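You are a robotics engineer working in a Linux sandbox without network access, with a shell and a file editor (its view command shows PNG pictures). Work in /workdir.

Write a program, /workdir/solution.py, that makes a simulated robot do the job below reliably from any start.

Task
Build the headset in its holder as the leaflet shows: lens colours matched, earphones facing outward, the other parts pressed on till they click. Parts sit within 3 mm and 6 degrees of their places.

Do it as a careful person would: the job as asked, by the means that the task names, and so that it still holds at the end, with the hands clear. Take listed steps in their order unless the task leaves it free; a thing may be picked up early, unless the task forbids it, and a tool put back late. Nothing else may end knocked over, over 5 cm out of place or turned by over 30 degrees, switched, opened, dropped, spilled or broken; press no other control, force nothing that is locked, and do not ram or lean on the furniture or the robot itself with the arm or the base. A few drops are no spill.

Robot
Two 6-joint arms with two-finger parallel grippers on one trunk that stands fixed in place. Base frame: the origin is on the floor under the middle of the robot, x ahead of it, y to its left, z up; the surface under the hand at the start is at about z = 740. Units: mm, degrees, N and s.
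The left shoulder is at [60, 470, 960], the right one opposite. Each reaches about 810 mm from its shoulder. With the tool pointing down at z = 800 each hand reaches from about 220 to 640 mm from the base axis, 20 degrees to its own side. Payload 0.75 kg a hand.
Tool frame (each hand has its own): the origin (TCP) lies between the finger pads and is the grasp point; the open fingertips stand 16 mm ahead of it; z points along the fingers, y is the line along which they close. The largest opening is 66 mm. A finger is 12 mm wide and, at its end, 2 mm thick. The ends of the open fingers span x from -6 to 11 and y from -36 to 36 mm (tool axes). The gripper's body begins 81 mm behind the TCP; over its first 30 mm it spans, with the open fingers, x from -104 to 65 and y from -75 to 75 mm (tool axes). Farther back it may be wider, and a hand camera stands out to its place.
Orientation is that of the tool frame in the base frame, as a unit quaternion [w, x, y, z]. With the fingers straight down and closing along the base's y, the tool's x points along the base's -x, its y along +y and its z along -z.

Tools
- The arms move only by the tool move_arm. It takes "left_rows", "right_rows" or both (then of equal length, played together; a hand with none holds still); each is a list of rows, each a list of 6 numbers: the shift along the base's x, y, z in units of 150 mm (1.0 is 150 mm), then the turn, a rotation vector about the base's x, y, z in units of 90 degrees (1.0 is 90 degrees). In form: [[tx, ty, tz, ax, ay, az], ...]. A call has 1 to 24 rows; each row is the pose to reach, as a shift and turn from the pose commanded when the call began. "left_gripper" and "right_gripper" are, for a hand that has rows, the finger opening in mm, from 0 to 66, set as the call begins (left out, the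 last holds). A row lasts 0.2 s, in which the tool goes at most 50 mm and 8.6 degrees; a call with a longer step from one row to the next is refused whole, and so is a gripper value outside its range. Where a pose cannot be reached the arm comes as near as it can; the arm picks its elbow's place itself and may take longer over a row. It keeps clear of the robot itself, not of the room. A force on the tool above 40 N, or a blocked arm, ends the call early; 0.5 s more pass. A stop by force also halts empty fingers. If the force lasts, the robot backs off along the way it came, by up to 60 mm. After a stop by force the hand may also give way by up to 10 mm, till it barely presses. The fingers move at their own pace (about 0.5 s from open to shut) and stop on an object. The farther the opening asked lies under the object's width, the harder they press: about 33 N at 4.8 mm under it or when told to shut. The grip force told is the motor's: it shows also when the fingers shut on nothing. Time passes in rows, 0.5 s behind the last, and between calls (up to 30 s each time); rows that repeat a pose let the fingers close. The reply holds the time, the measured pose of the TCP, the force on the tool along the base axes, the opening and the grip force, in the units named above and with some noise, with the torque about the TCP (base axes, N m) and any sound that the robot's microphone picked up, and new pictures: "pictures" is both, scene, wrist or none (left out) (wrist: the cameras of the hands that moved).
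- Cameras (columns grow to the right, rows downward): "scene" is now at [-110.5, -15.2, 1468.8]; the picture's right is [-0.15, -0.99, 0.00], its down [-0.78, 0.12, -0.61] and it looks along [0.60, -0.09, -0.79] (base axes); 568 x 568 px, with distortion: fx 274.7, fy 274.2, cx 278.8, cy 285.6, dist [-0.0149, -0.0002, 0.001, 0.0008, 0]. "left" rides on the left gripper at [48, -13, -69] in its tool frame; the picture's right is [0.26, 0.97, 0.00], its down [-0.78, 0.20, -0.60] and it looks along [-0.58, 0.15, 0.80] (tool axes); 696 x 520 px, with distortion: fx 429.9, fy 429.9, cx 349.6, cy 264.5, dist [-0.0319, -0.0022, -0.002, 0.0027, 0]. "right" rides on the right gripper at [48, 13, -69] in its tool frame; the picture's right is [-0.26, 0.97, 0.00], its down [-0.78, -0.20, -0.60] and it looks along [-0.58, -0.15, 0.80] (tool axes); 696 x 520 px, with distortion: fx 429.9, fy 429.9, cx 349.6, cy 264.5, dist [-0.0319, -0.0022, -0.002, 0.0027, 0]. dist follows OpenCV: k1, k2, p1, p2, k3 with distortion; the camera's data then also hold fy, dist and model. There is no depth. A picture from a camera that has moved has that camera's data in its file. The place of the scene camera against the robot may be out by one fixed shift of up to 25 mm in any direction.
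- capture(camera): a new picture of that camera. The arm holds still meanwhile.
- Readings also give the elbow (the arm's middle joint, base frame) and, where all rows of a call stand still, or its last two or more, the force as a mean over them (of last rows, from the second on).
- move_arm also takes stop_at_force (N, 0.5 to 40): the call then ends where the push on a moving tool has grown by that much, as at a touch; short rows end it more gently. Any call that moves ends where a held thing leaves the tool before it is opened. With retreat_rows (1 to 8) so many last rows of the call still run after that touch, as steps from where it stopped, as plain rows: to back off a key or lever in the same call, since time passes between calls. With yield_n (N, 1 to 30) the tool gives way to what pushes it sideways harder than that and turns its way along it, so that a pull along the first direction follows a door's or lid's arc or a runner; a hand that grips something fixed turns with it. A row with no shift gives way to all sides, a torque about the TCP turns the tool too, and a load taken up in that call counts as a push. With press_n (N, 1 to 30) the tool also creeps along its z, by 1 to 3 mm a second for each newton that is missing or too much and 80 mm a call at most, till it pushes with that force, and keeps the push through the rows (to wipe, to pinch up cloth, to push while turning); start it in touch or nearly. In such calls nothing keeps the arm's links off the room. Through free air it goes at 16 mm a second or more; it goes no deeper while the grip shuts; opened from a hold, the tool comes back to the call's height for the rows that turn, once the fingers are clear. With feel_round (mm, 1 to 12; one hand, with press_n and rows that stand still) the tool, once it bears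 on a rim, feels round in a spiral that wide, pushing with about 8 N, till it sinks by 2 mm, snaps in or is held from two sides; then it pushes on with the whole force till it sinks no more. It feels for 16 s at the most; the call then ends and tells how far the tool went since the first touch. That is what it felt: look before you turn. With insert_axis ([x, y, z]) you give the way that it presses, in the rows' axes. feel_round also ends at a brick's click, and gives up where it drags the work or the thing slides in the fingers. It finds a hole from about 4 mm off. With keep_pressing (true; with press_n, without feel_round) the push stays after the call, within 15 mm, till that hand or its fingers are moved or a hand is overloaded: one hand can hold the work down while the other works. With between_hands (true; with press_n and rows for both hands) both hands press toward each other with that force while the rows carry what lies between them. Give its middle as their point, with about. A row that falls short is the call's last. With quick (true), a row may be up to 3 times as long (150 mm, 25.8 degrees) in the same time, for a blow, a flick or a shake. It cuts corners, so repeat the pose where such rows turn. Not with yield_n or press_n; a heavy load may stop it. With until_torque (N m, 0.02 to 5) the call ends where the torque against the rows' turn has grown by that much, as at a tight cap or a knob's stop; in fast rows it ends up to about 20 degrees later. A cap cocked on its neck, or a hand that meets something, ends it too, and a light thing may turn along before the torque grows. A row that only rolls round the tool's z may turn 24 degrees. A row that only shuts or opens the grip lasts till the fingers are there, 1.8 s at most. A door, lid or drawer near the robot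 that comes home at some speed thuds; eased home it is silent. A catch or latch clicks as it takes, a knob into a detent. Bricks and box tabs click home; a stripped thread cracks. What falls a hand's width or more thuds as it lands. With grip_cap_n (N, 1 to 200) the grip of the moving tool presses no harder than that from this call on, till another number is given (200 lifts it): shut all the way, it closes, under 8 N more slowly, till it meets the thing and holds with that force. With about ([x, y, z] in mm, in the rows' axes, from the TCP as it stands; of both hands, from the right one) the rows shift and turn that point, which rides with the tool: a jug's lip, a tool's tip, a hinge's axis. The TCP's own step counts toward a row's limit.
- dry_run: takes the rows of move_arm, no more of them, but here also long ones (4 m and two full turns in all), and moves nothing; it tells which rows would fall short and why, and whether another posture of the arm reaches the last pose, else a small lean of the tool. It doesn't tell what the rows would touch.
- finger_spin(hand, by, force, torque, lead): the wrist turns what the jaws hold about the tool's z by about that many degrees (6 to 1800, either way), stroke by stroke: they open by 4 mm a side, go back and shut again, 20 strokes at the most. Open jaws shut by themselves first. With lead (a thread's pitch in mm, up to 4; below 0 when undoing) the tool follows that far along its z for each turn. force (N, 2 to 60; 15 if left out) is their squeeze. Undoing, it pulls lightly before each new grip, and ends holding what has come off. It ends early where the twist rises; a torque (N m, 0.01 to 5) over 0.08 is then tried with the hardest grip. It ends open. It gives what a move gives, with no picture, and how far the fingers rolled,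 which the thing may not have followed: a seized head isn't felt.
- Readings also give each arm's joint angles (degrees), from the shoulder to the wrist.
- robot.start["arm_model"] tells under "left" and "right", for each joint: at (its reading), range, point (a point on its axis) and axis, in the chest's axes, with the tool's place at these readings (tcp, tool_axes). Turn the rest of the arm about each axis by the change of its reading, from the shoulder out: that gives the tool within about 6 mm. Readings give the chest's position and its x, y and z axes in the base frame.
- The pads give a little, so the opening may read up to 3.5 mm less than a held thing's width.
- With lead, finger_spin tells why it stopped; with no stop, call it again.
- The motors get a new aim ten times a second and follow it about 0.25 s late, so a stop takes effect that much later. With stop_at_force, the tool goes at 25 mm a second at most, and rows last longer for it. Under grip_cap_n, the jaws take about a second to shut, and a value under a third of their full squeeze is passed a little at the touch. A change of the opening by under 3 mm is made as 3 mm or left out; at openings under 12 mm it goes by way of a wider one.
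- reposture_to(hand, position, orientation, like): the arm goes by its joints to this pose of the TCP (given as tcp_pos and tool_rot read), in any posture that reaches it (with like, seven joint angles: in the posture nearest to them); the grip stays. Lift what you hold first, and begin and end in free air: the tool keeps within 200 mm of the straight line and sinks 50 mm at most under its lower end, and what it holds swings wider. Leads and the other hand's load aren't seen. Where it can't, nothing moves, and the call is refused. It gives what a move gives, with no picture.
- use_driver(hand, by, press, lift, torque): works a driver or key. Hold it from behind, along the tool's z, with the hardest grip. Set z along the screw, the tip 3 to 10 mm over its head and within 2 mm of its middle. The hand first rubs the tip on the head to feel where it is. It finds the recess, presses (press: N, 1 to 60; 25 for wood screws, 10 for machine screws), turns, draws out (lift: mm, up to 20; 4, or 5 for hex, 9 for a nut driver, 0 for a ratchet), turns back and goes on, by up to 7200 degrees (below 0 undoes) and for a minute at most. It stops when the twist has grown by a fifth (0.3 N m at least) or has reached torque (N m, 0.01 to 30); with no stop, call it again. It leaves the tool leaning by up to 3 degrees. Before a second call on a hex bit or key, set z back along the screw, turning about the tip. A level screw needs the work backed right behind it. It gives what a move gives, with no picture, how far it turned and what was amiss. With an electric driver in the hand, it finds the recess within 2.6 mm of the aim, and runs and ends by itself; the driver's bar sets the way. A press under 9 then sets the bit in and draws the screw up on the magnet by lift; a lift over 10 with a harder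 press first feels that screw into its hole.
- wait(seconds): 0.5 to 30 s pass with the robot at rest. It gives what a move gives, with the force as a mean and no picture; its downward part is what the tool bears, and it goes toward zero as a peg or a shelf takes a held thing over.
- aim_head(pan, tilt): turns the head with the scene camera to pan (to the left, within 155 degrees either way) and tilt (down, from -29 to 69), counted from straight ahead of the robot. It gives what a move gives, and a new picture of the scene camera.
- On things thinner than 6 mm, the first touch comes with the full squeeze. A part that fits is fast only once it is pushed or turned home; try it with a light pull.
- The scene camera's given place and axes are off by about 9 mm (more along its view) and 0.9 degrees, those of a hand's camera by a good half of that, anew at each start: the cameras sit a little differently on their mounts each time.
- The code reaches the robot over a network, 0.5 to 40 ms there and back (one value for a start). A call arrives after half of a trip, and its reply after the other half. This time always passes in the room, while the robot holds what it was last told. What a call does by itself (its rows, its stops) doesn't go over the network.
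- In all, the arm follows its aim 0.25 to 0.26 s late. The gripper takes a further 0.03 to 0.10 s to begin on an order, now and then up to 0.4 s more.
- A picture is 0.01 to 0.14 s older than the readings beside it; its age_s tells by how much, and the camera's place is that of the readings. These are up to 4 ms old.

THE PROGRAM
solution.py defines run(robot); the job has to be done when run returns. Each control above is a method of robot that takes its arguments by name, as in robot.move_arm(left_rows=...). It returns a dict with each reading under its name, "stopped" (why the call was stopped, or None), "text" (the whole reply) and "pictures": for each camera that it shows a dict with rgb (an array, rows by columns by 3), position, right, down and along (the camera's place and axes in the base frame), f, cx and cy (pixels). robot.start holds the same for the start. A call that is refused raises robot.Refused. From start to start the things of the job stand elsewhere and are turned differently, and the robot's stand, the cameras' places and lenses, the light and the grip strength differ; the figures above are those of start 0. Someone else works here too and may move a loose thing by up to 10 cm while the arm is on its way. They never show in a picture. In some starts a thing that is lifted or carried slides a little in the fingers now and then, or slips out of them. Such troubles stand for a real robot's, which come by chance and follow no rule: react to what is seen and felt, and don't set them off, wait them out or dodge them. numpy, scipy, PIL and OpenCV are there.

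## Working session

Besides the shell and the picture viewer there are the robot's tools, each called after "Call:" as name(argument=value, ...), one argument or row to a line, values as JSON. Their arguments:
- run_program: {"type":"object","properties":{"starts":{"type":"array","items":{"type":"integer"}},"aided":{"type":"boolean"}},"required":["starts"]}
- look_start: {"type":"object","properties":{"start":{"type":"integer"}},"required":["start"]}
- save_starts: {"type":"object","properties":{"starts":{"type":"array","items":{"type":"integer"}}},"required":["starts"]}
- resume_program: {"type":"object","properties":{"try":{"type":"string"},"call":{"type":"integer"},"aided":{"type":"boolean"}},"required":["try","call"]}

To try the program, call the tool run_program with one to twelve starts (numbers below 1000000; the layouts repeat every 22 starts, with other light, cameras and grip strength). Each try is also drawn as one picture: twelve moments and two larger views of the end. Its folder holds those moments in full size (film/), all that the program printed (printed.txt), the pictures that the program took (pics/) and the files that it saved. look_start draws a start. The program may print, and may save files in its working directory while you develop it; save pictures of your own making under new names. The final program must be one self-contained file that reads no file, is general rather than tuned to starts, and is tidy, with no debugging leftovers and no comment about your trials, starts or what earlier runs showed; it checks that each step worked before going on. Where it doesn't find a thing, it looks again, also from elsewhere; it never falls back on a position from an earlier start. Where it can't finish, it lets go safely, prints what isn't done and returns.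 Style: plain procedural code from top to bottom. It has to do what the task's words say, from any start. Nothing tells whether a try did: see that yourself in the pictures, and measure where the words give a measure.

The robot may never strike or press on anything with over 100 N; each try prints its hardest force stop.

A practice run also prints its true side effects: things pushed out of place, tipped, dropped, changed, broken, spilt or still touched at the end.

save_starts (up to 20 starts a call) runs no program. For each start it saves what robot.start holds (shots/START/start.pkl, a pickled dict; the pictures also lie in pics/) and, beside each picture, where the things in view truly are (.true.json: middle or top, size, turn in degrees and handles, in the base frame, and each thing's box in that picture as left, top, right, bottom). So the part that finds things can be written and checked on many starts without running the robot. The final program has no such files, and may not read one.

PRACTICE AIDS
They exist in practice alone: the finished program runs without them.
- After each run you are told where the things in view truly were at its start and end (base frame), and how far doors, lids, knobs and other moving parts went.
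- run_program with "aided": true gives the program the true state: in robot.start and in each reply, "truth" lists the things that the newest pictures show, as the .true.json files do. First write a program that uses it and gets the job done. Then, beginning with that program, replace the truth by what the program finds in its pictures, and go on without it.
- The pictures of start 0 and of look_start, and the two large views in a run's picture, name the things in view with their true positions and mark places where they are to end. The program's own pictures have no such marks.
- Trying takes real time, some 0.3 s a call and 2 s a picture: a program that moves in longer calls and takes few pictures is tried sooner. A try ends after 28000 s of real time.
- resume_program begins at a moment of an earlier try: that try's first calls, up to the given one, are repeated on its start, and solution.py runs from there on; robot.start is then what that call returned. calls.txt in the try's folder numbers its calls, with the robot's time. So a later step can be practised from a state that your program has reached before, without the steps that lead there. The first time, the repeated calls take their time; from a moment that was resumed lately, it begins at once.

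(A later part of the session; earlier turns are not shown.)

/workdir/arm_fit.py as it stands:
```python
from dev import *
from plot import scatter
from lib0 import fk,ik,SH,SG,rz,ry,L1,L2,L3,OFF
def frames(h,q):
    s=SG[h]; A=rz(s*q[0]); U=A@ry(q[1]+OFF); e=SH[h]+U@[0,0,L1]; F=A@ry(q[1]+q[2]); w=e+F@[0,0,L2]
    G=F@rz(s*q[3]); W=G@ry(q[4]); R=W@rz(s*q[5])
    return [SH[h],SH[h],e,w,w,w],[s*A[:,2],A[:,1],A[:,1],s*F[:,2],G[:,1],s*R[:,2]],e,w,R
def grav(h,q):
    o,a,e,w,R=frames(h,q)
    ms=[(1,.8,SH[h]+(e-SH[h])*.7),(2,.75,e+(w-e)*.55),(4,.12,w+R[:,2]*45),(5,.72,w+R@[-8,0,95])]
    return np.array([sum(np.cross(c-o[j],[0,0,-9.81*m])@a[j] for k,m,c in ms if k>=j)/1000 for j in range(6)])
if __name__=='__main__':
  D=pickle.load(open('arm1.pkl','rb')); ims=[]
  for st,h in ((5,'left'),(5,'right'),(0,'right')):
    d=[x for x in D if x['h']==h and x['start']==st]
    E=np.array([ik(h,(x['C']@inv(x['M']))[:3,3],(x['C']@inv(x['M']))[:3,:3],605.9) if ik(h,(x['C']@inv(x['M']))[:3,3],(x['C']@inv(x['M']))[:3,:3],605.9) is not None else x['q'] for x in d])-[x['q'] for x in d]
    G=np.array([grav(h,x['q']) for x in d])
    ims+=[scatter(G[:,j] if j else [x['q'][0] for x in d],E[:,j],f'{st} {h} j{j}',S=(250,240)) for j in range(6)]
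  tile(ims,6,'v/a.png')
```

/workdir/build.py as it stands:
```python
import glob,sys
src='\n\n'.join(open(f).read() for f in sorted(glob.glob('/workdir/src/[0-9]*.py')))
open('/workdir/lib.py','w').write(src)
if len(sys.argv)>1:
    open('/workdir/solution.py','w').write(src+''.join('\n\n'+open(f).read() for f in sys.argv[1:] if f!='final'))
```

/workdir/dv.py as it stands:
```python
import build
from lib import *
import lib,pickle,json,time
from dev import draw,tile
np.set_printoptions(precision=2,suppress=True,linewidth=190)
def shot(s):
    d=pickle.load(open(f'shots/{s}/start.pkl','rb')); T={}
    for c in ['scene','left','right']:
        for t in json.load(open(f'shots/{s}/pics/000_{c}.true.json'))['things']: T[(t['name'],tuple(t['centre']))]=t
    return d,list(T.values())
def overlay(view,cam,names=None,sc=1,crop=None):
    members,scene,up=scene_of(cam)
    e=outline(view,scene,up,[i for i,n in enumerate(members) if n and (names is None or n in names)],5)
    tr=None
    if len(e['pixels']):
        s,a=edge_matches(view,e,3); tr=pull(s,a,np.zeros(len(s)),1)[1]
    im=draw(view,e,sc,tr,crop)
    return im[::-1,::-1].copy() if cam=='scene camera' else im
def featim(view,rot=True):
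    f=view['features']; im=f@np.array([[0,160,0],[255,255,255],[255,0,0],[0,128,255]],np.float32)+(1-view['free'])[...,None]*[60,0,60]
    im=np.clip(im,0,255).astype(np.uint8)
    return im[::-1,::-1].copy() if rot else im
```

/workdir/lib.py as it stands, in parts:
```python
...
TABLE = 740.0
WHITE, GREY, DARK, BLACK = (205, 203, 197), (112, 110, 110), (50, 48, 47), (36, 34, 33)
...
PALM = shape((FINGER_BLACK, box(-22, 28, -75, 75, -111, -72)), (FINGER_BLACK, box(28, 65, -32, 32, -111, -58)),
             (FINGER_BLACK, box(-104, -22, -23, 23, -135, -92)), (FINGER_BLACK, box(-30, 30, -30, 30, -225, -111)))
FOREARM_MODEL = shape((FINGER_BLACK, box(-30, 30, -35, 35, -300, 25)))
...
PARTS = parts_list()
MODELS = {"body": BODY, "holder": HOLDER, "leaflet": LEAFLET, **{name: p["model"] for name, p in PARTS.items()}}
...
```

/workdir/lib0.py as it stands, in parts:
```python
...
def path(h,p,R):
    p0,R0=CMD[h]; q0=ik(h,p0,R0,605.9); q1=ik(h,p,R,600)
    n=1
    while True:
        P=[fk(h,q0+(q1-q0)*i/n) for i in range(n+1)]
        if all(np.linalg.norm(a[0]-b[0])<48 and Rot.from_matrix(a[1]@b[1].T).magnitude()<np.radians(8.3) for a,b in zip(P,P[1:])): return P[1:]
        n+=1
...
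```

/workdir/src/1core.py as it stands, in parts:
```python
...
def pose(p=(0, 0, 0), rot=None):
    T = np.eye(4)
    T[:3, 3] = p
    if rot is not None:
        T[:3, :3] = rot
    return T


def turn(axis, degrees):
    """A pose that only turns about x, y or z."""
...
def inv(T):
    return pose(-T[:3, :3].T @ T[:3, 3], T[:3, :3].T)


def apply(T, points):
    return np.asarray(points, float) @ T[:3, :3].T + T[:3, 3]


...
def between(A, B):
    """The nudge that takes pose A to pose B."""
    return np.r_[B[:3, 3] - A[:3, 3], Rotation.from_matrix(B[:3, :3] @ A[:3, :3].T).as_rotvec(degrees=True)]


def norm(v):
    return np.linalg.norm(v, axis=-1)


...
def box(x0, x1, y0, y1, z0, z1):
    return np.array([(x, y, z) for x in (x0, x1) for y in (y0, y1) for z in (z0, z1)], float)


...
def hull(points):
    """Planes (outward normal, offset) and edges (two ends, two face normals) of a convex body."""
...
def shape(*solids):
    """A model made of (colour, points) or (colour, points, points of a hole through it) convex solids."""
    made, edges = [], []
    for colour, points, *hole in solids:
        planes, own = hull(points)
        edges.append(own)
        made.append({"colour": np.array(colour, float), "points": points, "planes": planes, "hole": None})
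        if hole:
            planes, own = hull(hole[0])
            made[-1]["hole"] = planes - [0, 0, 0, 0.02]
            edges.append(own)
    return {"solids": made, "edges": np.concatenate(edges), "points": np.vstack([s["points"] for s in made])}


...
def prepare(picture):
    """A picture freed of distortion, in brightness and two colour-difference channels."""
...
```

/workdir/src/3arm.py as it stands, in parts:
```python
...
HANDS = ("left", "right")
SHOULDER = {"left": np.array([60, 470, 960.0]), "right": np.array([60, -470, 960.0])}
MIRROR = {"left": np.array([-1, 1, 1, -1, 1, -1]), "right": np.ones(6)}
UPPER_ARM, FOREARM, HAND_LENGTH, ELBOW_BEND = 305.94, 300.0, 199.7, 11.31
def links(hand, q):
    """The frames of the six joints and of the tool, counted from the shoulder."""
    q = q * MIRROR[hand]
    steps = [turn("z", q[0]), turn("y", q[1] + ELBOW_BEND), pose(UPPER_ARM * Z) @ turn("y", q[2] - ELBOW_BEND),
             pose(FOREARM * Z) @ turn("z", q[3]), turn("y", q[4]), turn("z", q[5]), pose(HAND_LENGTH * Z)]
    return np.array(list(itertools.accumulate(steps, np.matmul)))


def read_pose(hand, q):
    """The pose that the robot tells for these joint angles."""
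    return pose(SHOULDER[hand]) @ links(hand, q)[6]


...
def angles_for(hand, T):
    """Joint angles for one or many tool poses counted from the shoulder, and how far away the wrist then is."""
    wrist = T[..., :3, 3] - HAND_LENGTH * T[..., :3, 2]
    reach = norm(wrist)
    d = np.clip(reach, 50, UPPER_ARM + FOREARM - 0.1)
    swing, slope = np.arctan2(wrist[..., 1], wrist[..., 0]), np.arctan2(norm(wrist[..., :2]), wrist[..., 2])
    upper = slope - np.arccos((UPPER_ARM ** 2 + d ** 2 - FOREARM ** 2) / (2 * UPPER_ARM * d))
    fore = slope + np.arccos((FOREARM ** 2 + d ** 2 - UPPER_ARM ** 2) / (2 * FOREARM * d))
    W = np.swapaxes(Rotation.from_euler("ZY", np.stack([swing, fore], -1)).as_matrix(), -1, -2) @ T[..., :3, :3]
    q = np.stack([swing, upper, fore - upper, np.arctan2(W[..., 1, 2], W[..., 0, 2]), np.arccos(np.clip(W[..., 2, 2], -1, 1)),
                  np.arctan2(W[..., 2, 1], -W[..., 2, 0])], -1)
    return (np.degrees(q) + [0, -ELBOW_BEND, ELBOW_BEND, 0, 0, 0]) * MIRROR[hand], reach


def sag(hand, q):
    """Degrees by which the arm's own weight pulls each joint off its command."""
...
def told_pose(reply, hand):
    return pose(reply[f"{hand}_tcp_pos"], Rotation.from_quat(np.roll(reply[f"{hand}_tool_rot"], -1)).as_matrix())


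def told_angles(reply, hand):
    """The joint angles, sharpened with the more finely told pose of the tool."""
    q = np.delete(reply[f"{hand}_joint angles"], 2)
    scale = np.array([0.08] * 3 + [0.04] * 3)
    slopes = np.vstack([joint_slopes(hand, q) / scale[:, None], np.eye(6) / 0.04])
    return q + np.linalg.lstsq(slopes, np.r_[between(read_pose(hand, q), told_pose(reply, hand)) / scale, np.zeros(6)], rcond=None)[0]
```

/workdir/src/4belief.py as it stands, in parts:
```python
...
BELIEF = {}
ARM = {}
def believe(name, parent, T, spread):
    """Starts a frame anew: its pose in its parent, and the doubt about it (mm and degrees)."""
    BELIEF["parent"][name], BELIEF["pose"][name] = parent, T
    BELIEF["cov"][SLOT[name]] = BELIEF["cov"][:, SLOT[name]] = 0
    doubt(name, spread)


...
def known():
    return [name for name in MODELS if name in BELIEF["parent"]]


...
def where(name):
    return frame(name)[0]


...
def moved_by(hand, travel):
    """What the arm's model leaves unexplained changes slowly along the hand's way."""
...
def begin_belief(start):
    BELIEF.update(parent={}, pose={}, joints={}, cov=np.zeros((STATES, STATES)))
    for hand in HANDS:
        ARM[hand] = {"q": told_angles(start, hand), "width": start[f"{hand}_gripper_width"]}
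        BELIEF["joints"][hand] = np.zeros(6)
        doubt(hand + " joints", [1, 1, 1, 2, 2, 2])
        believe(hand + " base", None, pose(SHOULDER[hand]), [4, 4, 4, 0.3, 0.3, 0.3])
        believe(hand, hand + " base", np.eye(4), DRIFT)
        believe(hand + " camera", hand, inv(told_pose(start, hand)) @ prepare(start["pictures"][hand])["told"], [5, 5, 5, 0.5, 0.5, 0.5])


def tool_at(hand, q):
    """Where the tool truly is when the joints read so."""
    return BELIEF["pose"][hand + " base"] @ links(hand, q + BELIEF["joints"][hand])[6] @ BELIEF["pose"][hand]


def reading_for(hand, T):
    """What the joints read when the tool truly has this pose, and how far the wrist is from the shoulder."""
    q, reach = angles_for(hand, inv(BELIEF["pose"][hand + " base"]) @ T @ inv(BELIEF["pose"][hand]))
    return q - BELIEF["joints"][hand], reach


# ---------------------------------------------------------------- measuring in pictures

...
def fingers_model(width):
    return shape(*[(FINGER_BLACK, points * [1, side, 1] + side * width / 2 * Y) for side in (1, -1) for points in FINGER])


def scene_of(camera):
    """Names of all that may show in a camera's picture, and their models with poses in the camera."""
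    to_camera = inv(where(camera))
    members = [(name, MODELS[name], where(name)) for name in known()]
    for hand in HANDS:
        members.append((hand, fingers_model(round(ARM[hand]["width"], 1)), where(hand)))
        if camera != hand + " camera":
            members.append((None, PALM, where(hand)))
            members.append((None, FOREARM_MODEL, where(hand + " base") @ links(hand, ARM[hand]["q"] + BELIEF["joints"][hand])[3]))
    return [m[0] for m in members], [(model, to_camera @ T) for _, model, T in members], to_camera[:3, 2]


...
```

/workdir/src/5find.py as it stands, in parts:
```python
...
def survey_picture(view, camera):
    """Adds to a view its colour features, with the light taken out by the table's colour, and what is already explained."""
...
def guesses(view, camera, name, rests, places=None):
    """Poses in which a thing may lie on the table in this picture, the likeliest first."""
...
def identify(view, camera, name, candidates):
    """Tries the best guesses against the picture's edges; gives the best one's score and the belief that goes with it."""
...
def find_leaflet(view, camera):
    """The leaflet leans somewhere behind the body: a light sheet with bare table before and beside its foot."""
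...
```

View /workdir/v/a.png

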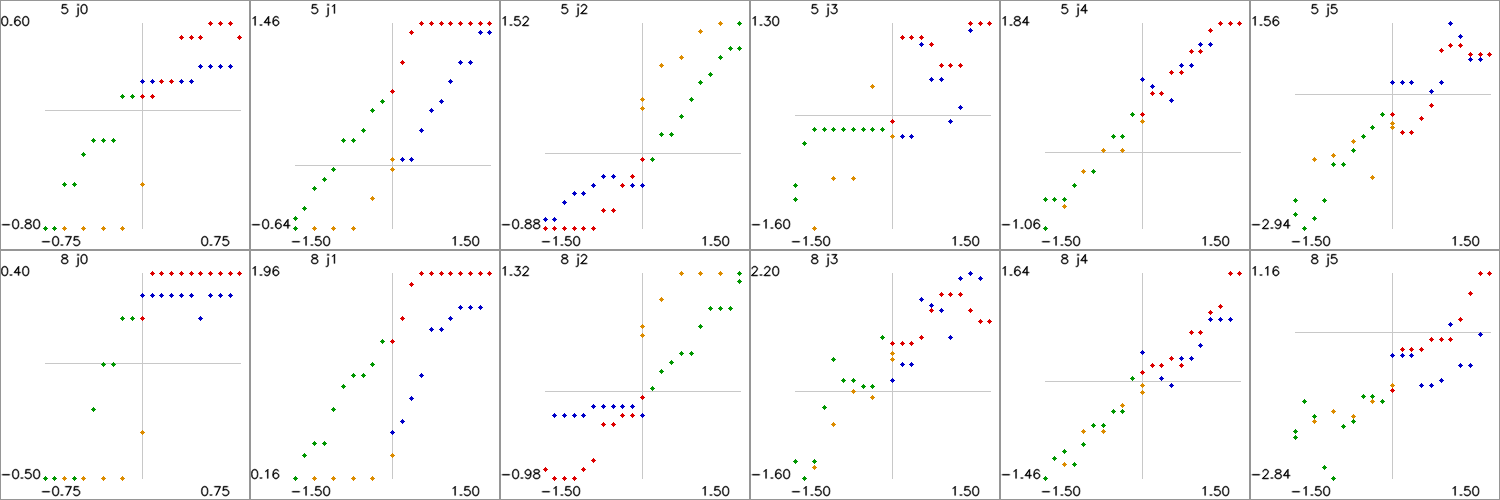

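```bash
cd /workdir && df -h /workdir | tail -1 && python3 - <<'E'
s=open('/workdir/src/1core.py').read()
s=s.replace('''            planes, own = hull(hole[0])
            made[-1]["hole"] = planes - [0, 0, 0, 0.02]
''','''            walls, own = hull(hole[0])
            made[-1]["hole"] = walls[norm(walls[:, None] - planes).min(1) > 0.01]
''')
open('/workdir/src/1core.py','w').write(s)
s=open('/workdir/src/3arm.py').read()
s=s.replace('counted from the shoulder, and how far away the wrist then is."""','counted from the shoulder; out of reach, the elbow is straight."""')
s=s.replace("    reach = norm(wrist)\n    d = np.clip(reach, 50,","    d = np.clip(norm(wrist), 50,").replace("* MIRROR[hand], reach","* MIRROR[hand]")
s=s.replace('''    W = np.swapaxes(Rotation.from_euler("ZY", np.stack([swing, fore], -1)).as_matrix(), -1, -2) @ T[..., :3, :3]
''','''    c, s, cf, sf = np.cos(swing), np.sin(swing), np.cos(fore), np.sin(fore)
    W = np.stack([c * cf, s * cf, -sf, -s, c, 0 * c, c * sf, s * sf, cf], -1).reshape(c.shape + (3, 3)) @ T[..., :3, :3]
''')
open('/workdir/src/3arm.py','w').write(s)
s=open('/workdir/src/4belief.py').read()
a=s.index('def reading_for');b=s.index('# ---------------------------------------------------------------- measuring')
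s=s[:a]+'''def reading_for(hand, T):
    """What the joints read when the tool truly has this pose."""
    return angles_for(hand, inv(BELIEF["pose"][hand + " base"]) @ T @ inv(BELIEF["pose"][hand])) - BELIEF["joints"][hand]


'''+s[b:]
s=s.replace('''    for hand in HANDS:
        members.append((hand, fingers_model(round(ARM[hand]["width"], 1)), where(hand)))
        if camera != hand + " camera":
            members.append((None, PALM, where(hand)))
            members.append((None, FOREARM_MODEL, where(hand + " base") @ links(hand, ARM[hand]["q"] + BELIEF["joints"][hand])[3]))
''','''    for hand in HANDS:
        members += [(hand, *solid) for solid in arm_solids(hand)[:1 if camera == hand + " camera" else 3]]
''')
s=s.replace('''def scene_of(camera):''','''def arm_solids(hand):
    """The fingers, the palm and the forearm, each with its pose."""
    forearm = where(hand + " base") @ links(hand, ARM[hand]["q"] + BELIEF["joints"][hand])[3]
    return [(fingers_model(round(ARM[hand]["width"], 1)), where(hand)), (PALM, where(hand)), (FOREARM_MODEL, forearm)]


def scene_of(camera):''')
s=s.replace('''        ARM[hand] = {"q": told_angles(start, hand), "width": start[f"{hand}_gripper_width"]}
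''','''        q = told_angles(start, hand)
        ARM[hand] = {"q": q, "width": start[f"{hand}_gripper_width"], "aim": read_pose(hand, q - sag(hand, q))}
''')
open('/workdir/src/4belief.py','w').write(s)
E
cat > src/6plan.py <<'E'
# ---------------------------------------------------------------- room to move

ROOMY = 12.0
ROBOT_PLATE = shape((DARK, box(-200, 190, -620, 620, 600, 836)))
LOWEST = np.array([-100, -60, 29, -165, 14, -168])
HIGHEST = np.array([100, 66.5, 165, 165, 121, 168])
EASE = np.array([10, 8, 25, 40, 16, 15])


def other(hand):
    return HANDS[1 - HANDS.index(hand)]


def held_by(hand):
    return next((name for name in PARTS if BELIEF["parent"].get(name) == hand), None)


@functools.lru_cache(maxsize=64)
def hand_points(width):
    """Points on the hand, each with the room that it needs: x, y, z, radius."""
    points = []
    for back in (0, 3, 7, 12, 18, 25, 33, 43, 54, 65, 78):
        low, high = max(-0.5 - 0.353 * back, -23), 9.5 + 0.205 * back + 7 * (back > 50)
        for y in {0.095 * back + 0.9, min(0.9 + 0.425 * back, 18.3 + 0.095 * back)}:
            points += [(x, side * (width / 2 + y), 15.4 - back, 0.05 * back)
                       for x in np.linspace(low, high, 3 + back // 18) for side in (1, -1)]
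    points += [(x, y, z, 12) for x in (-16, 3, 22) for y in np.linspace(-69, 69, 9) for z in (-86, -105)]
    points += [(x, y, z, 17) for x, z in ((54, -76), (45, -100), (-40, -112), (-65, -115), (-93, -107)) for y in (-13, 13)]
    return np.array(points + [(0, 0, z, 42) for z in (-135, -165, -200)])


def skin(model, radius):
    """Points along a model's edges, with the room that they need."""
    points = np.vstack([np.linspace(a, b, 2 + int(norm(b - a) / 10)) for a, b, _, _ in model["edges"]])
    points = points[np.unique((points / 6).round(), axis=0, return_index=True)[1]]
    return np.c_[points, np.full(len(points), radius)]


def placed(T, points):
    """Points with radii, brought to many poses."""
    moved = points[:, :3] @ np.swapaxes(T[..., :3, :3], -1, -2) + T[..., None, :3, 3]
    return np.concatenate([moved, np.broadcast_to(points[:, 3:], moved.shape[:-1] + (1,))], -1)


def arm_points(hand, T, points):
    """The given points of the hand at many tool poses, and points along the forearm."""
    q = np.radians(angles_for(hand, pose(-SHOULDER[hand]) @ T) * MIRROR[hand] + [0, ELBOW_BEND, 0, 0, 0, 0])
    swing, upper = q[..., 0], q[..., 1]
    elbow = SHOULDER[hand] + UPPER_ARM * np.stack([np.cos(swing) * np.sin(upper), np.sin(swing) * np.sin(upper), np.cos(upper)], -1)
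    forearm = np.linspace(T[..., :3, 3] - HAND_LENGTH * T[..., :3, 2], elbow, 7, axis=-2)
    return np.concatenate([placed(T, points), np.concatenate([forearm, np.full(forearm.shape[:-1] + (1,), 42)], -1)], -2)


def clearance(points, solids, floor=TABLE):
    """The least gap that each set of points leaves to the table and to some models; no more than ROOMY."""
    flat = points.reshape(-1, 4)
    gap = np.minimum(flat[:, 2] - floor - flat[:, 3], ROOMY)
    low, high = (flat[:, :3] - flat[:, 3:] - ROOMY).T.copy(), (flat[:, :3] + flat[:, 3:] + ROOMY).T.copy()
    for model, T in solids:
        corners = apply(T, model["points"])
        near = np.flatnonzero(low[2] < corners[:, 2].max())
        for axis in (0, 1):
            near = near[(low[axis, near] < corners[:, axis].max()) & (high[axis, near] > corners[:, axis].min())]
        local = np.c_[apply(inv(T), flat[near, :3]), np.ones(len(near))]
        for solid in model["solids"] if len(near) else ():
            distance = (solid["planes"] @ local.T).max(0)
            if solid["hole"] is not None:
                distance = np.maximum(distance, -(solid["hole"] @ local.T).max(0))
            gap[near] = np.minimum(gap[near], distance - flat[near, 3])
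    return gap.reshape(points.shape[:-1]).min(-1)


def obstacles(*but):
    return [(MODELS[name], where(name)) for name in known() if name not in but] + [(ROBOT_PLATE, np.eye(4))]


def strain(hand, T):
    """How awkward some tool poses are for an arm; infinite where it can't take them."""
    q = reading_for(hand, T)
    margin = np.minimum(q - LOWEST, HIGHEST - q)
    return np.where((margin > 0).all(-1), (np.maximum(1 - margin / EASE, 0) ** 2).sum(-1), np.inf)


# ---------------------------------------------------------------- where to look from

SIGHT = pose(rot=turn("x", 9)[:3, :3])
VIEWS = np.array([turn("z", around) @ turn("y", 180 - slant) @ turn("z", roll)
                  for around in range(0, 360, 15) for slant in range(8, 90, 9) for roll in range(0, 360, 20)])


def viewpoint(hand, point, distance, slant, unlike=()):
    """A tool pose from which the hand's camera sees a point: about so far from straight down, and not along the directions in unlike."""
    ahead = VIEWS[:, :3, 2]
    T = pose(point) @ VIEWS @ pose(-distance * Z) @ inv(SIGHT) @ inv(BELIEF["pose"][hand + " camera"])
    cost = strain(hand, T) + ((np.degrees(np.arccos(-ahead[:, 2])) - slant) / 20) ** 2 + norm(reading_for(hand, T) - ARM[hand]["q"]) / 120
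    cost += sum(3 * np.maximum(np.abs(ahead @ direction) - 0.3, 0) ** 2 / 0.49 for direction in unlike)
    order = np.argsort(cost)[:np.isfinite(cost).sum()]
    solids = obstacles(held_by(hand)) + arm_solids(other(hand))
    for chosen in np.split(order, range(150, len(order), 150))[:6] if len(order) else ():
        free = clearance(arm_points(hand, T[chosen], hand_points(66) + [0, 0, 0, 22]), solids) > 5
        line = point - ahead[chosen, None] * np.linspace(30, distance, 20)[:, None]
        blocked = clearance(np.concatenate([line, np.full(line.shape[:2] + (1,), 0.0)], -1), solids) < 8
        if free.any():
            return T[chosen[free][np.argmin((cost[chosen] + 4 * blocked)[free])]]
    return None
E
cat > src/7move.py <<'E'
# ---------------------------------------------------------------- moving and looking

FRICTION = np.array([0.3, 0.6, 0.35, 0.2, 0.15, 0.4])
PARKED = np.array([-5, -15, 100, 0, 90, 0.0])


class Trouble(Exception):
    """A step went wrong, in a way after which another try makes sense."""


def take_in(reply):
    """Notes the readings of a reply."""
    for hand in HANDS:
        q = told_angles(reply, hand)
        travel = norm(between(read_pose(hand, q), read_pose(hand, ARM[hand]["q"])) * [1, 1, 1, 3, 3, 3])
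        ARM[hand].update(q=q, width=reply[f"{hand}_gripper_width"], force=np.array(reply[f"{hand}_ft_force"]))
        if travel > 0.5:
            moved_by(hand, travel)
    return reply


def play(robot, hand, commands, width=None, **options):
    """Sends joint commands to an arm, one a row."""
    for first in range(0, len(commands), 20):
        aims = [read_pose(hand, q) for q in commands[first:first + 20]]
        rows = [(between(ARM[hand]["aim"], aim) / [150, 150, 150, 90, 90, 90]).tolist() for aim in aims]
        grip = {} if width is None else {f"{hand}_gripper": float(width)}
        reply = take_in(robot.move_arm(**{f"{hand}_rows": rows}, **grip, **options))
        ARM[hand]["aim"] = aims[-1]
        if reply["stopped"] or "short by" in reply["text"]:
            ARM[hand]["aim"] = told_pose(reply, hand)
            raise Trouble(f"the {hand} arm stopped: {reply['stopped'] or 'out of reach'}")
    return reply


def commanded(hand):
    return angles_for(hand, pose(-SHOULDER[hand]) @ ARM[hand]["aim"])


def steps_along(hand, stations, shift=46.0, angle=8.0):
    """Joint angles on straight lines between some stations, close enough for one row each."""
    steps = []
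    for a, b in zip(stations, stations[1:]):
        fine = [read_pose(hand, q) for q in np.linspace(a, b, 9)]
        longest = max(max(norm(d[:3]) / shift, norm(d[3:]) / angle) for d in map(between, fine, fine[1:]))
        steps += list(np.linspace(a, b, 1 + int(np.ceil(8 * longest)))[1:])
    return steps


def travel(robot, hand, goal, width=None):
    """Brings an arm to some joint angles, by way of a raised shoulder where things are in the way."""
    start, held = ARM[hand]["q"], held_by(hand)
    points = hand_points(round(max(ARM[hand]["width"], width or 0)))
    if held:
        points = np.vstack([points, placed(BELIEF["pose"][held], skin(MODELS[held], 3))])
    solids, ways = obstacles(held) + arm_solids(other(hand)), []
    for lifts in sorted(itertools.product((0, 10, 22, 40), repeat=2), key=sum):
        stations = [start, *(q - lift * np.eye(6)[1] for q, lift in zip((start, goal), lifts) if lift), goal]
        T = np.array([tool_at(hand, q) for q in [start] + steps_along(hand, stations, 14, 5)])
        from_ends = np.minimum(norm(T[:, :3, 3] - T[0, :3, 3]), norm(T[:, :3, 3] - T[-1, :3, 3]))
        swept = arm_points(hand, T, points)
        swept[..., 3] += np.minimum(from_ends / 4, 20)[:, None]
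        gaps = clearance(swept, solids)
        ways.append((gaps.min() - min(gaps[0], gaps[-1], 5), stations))
        if ways[-1][0] >= -0.5:
            break
    gap, stations = max(ways, key=lambda way: way[0])
    if gap < -18:
        raise Trouble(f"the {hand} arm has no free way")
    commands = [q - sag(hand, q) for q in stations]
    commands[-1] = commands[-1] + np.sign(stations[-1] - stations[-2]) * FRICTION
    commands = steps_along(hand, [commanded(hand)] + commands[1:])
    play(robot, hand, commands + commands[-1:] or [commanded(hand)], width)


def park(robot, hand):
    if norm(ARM[hand]["q"] - PARKED) > 5:
        travel(robot, hand, PARKED)


def grip(robot, hand, width, **options):
    return play(robot, hand, [commanded(hand)], width, **options)


def snap(robot, hand):
    return prepare(robot.capture(camera=hand)["pictures"][hand])


def look(robot, hand):
    """Takes a picture with a hand's camera and takes in what it shows; gives the view and how well each thing in it fits."""
    view = snap(robot, hand)
    return view, observe(view, hand + " camera", [name for name in known() if name != "leaflet"])


def turn_to(robot, hand, point, distance, slant, unlike=()):
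    """Moves a hand so that its camera sees a point; tells whether it could."""
    T = viewpoint(hand, np.array(point, float), distance, slant, unlike)
    if T is not None:
        travel(robot, hand, reading_for(hand, T))
    return T is not None
E
cat > dbg.py <<'E'
# ---- development only
import pickle,time,os,traceback
np.set_printoptions(precision=2,suppress=True,linewidth=200)
LOG=[]; NOTE=[]
class Spy:
    def __init__(s,r): s.r=r; s.start=r.start; s.Refused=r.Refused; s.n=0; s.last=r.start; s.keep('start',{},r.start)
    def keep(s,k,a,rep):
        LOG.append(('call',s.n,k,a,{x:(v if x!='pictures' else {c:{y:w for y,w in p.items() if y!='rgb'} for c,p in v.items()}) for x,v in rep.items()},{h:ARM[h].get('aim') for h in ARM}))
    def __getattr__(s,k):
        def f(**a):
            s.n+=1; rep=getattr(s.r,k)(**a); s.keep(k,a,rep); s.last=rep; return rep
        return f
SPY=[None]
def note(*a):
    NOTE.append(f"[{SPY[0].n} {SPY[0].last.get('clock','')}] "+' '.join(str(x) for x in a))
def small():
    B=copy.deepcopy(BELIEF); B['cov']=B['cov'].astype(np.float32); return B,copy.deepcopy(ARM)
_observe=observe
def observe(view,camera,names):
    st=small(); f=_observe(view,camera,names)
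    LOG.append(('observe',SPY[0].n,camera,names,st,f)); note('obs',camera,{k[:14]:round(v,2) for k,v in f.items()}); return f
def finish():
    pickle.dump(LOG,open('log.pkl','wb')); open('notes.txt','w').write('\n'.join(NOTE)+'\n')
def wrap(fn):
    def run(robot):
        SPY[0]=Spy(robot)
        try: fn(SPY[0])
        except Exception: note(traceback.format_exc()); print(traceback.format_exc()[-600:])
        finish()
    return run
E
cat > e1.py <<'E'
def main(robot):
    begin_belief(robot.start)
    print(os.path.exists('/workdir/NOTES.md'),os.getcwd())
    for h in HANDS:
        q=ARM[h]['q']; play(robot,h,steps_along(h,[commanded(h),q-12*np.eye(6)[1],PARKED]))
    r=robot.capture(camera='scene'); note(list(r.keys()))
    v=prepare(r['pictures']['scene']); cam='scene camera'
    believe(cam,None,v['told'],[15]*3+[1]*3); survey_picture(v,cam)
    sc,B=identify(v,cam,'body',guesses(v,cam,'body',[np.eye(4)])); BELIEF.update(B)
    believe('holder','body',np.eye(4),[.7,.7,.3,.2,.2,.4])
    for n,x in (('left strap arm',-80),('right strap arm',-20)): believe(n,'holder',pose([x,-178,4]),[.3,.3,.2,1,1.5,1.5])
    find_leaflet(v,cam); observe(v,cam,['body','holder'])
    note('body',where('body')[:3,3],BELIEF['pose'].get('leaflet',np.eye(4))[:2].round(2).tolist())
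    for h,s in (('left',1),('right',-1)):
        b=where('body')[:3,3]
        turn_to(robot,h,[330,b[1]+s*150,740],330,10)
        for w in (20,44,66):
            grip(robot,h,w); observe(snap(robot,h),h+' camera',[h])
        un=[]
        for d,sl in ((330,30),(230,20),(230,50)):
            if turn_to(robot,h,where('body')[:3,3]+40*Z,d,sl,un): look(robot,h); un.append(where(h+' camera')[:3,2])
            note(h,where('body')[:3,3],BELIEF['joints'][h])
        for x,y in ((330,100),(330,330),(610,330),(610,100)):
            if turn_to(robot,h,[x,b[1]-60+s*y,740],340,25): look(robot,h)
            else: note('no view',x,y)
        park(robot,h)
    LOG.append(('end',small()))
    h='right'
    T=pose([440,-120,900])@turn('z',45)@turn('y',150); q0=reading_for(h,T); travel(robot,h,q0,30); note(q0)
    c0=commanded(h); rng=np.random.default_rng(1)
    def step(tag,cs):
        play(robot,h,cs); LOG.append((tag,cs,ARM[h]['q']))
    for k in range(4): step('same',[c0])
    for a in list(np.arange(0,1.8,.12))+list(np.arange(1.8,-1,-.12)): step('sweep',[c0+a*np.array([.6,1,-1,1,1,1])])
    for k in range(8):
        qt=q0+rng.normal(size=6)*[.3,.4,.6,.5,.5,.5]; c=qt-sag(h,qt)
        for it in range(3):
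            s=np.sign(qt-ARM[h]['q'])*FRICTION
            LOG.append(('target',qt)); step('servo',[c+s,c+s,c+s,c] if k%2 else [c+s,c+s])
    for p,yaw in (((238,-53,760),0),((238,-53,760),90),((215,-53,760),0),((215,-53,760),90),((260,-53,760),90),((280,-53,760),90),((238,-53,760),67),((238,-53,760),180),((170,-53,900),0),((260,-300,760),90),((238,-300,760),0)):
        T=pose(p)@turn('z',yaw)@turn('y',180); A=ARM[h]['aim']; M=pose(40*Z+(900-p[2])*Z)@T
        rows=[(between(A,x)/[150,150,150,90,90,90]).tolist() for x in (M,T)]
        note('dry',p,yaw,robot.r.dry_run(right_rows=rows)['text'][:260])
    for h,o in (('left','right'),):
        for sl,un in ((80,[]),(45,[X]),(80,[Y])):
            if turn_to(robot,h,apply(where(o),[0,0,-80]),330,sl,un): look(robot,h)
run=wrap(main)
E
python3 build.py dbg.py e1.py && cat > t_dry.py <<'E'
import sys; sys.argv=['x']
from dv import *
d,T=shot(0); begin_belief(d); believe('body',None,pose([447,-115,740]),[1]*6)
t=time.time(); V=viewpoint('left',np.array([447,-115,780.]),330,30); print(V,reading_for('left',V),time.time()-t)
for h in HANDS: print(read_pose(h,PARKED), np.abs(angles_for(h,links(h,PARKED+7)[6])-PARKED-7).max(), sag(h,PARKED))
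import arm_fit; print(arm_fit.grav('right',PARKED)*[0,.135,.135,.9,.5,0], arm_fit.grav('left',PARKED+30)*[0,.135,.135,.9,.5,0],sag('left',PARKED+30))
class R:
    def move_arm(s,**k): print(len(k['left_rows'])); return d
t=time.time(); travel(R(),'left',reading_for('left',V)); print(time.time()-t)
E
python3 t_dry.py
```

```text
/dev/vda        252G  1.8G   80G   3% /
[[ -0.94   0.33   0.04 335.4 ]
 [  0.31   0.91  -0.29 -43.06]
 [ -0.13  -0.26  -0.96 986.69]
 [  0.     0.     0.     1.  ]] [59.57 36.97 50.34  6.61 77.03 39.99] 0.010252237319946289
[[  -0.99   -0.09    0.09  355.45]
 [  -0.09    1.      0.01  495.85]
 [  -0.09    0.     -1.   1092.51]
 [   0.      0.      0.      1.  ]] 2.842170943040401e-14 [0.   0.46 0.51 0.   0.06 0.  ]
[[  -0.99    0.09    0.09  355.45]
 [   0.09    1.     -0.01 -495.85]
 [  -0.09    0.     -1.   1092.51]
 [   0.      0.      0.      1.  ]] 2.842170943040401e-14 [0.   0.46 0.51 0.   0.06 0.  ]
[0.   0.46 0.51 0.   0.06 0.  ] [ 0.    0.58  0.2  -0.16 -0.35 -0.  ] [ 0.    0.58  0.2  -0.16 -0.35 -0.  ]
5
0.005486965179443359
```

```bash
cd /workdir; ls; wc -l src/*.py dbg.py e1.py
```

```text
arm1.pkl
arm_data.py
arm_fit.py
arm_fit2.py
ba.py
body.pkl
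build.py
core.py
crop.py
dbg.py
dev.py
dv.py
e1.py
finger.pkl
fit_body.py
fit_finger.py
fit_parts.py
hyst.py
lay.py
lib.py
lib0.py
mont.py
parts.pkl
pics
plot.py
pm.py
runs
shots
solution.py
src
start0
stiff.py
t_dry.py
t_f2.py
t_feat.py
t_find.py
t_leaf.py
v
  257 src/1core.py
  137 src/2models.py
   63 src/3arm.py
  221 src/4belief.py
  124 src/5find.py
  105 src/6plan.py
  100 src/7move.py
   30 dbg.py
   47 e1.py
 1084 total
```

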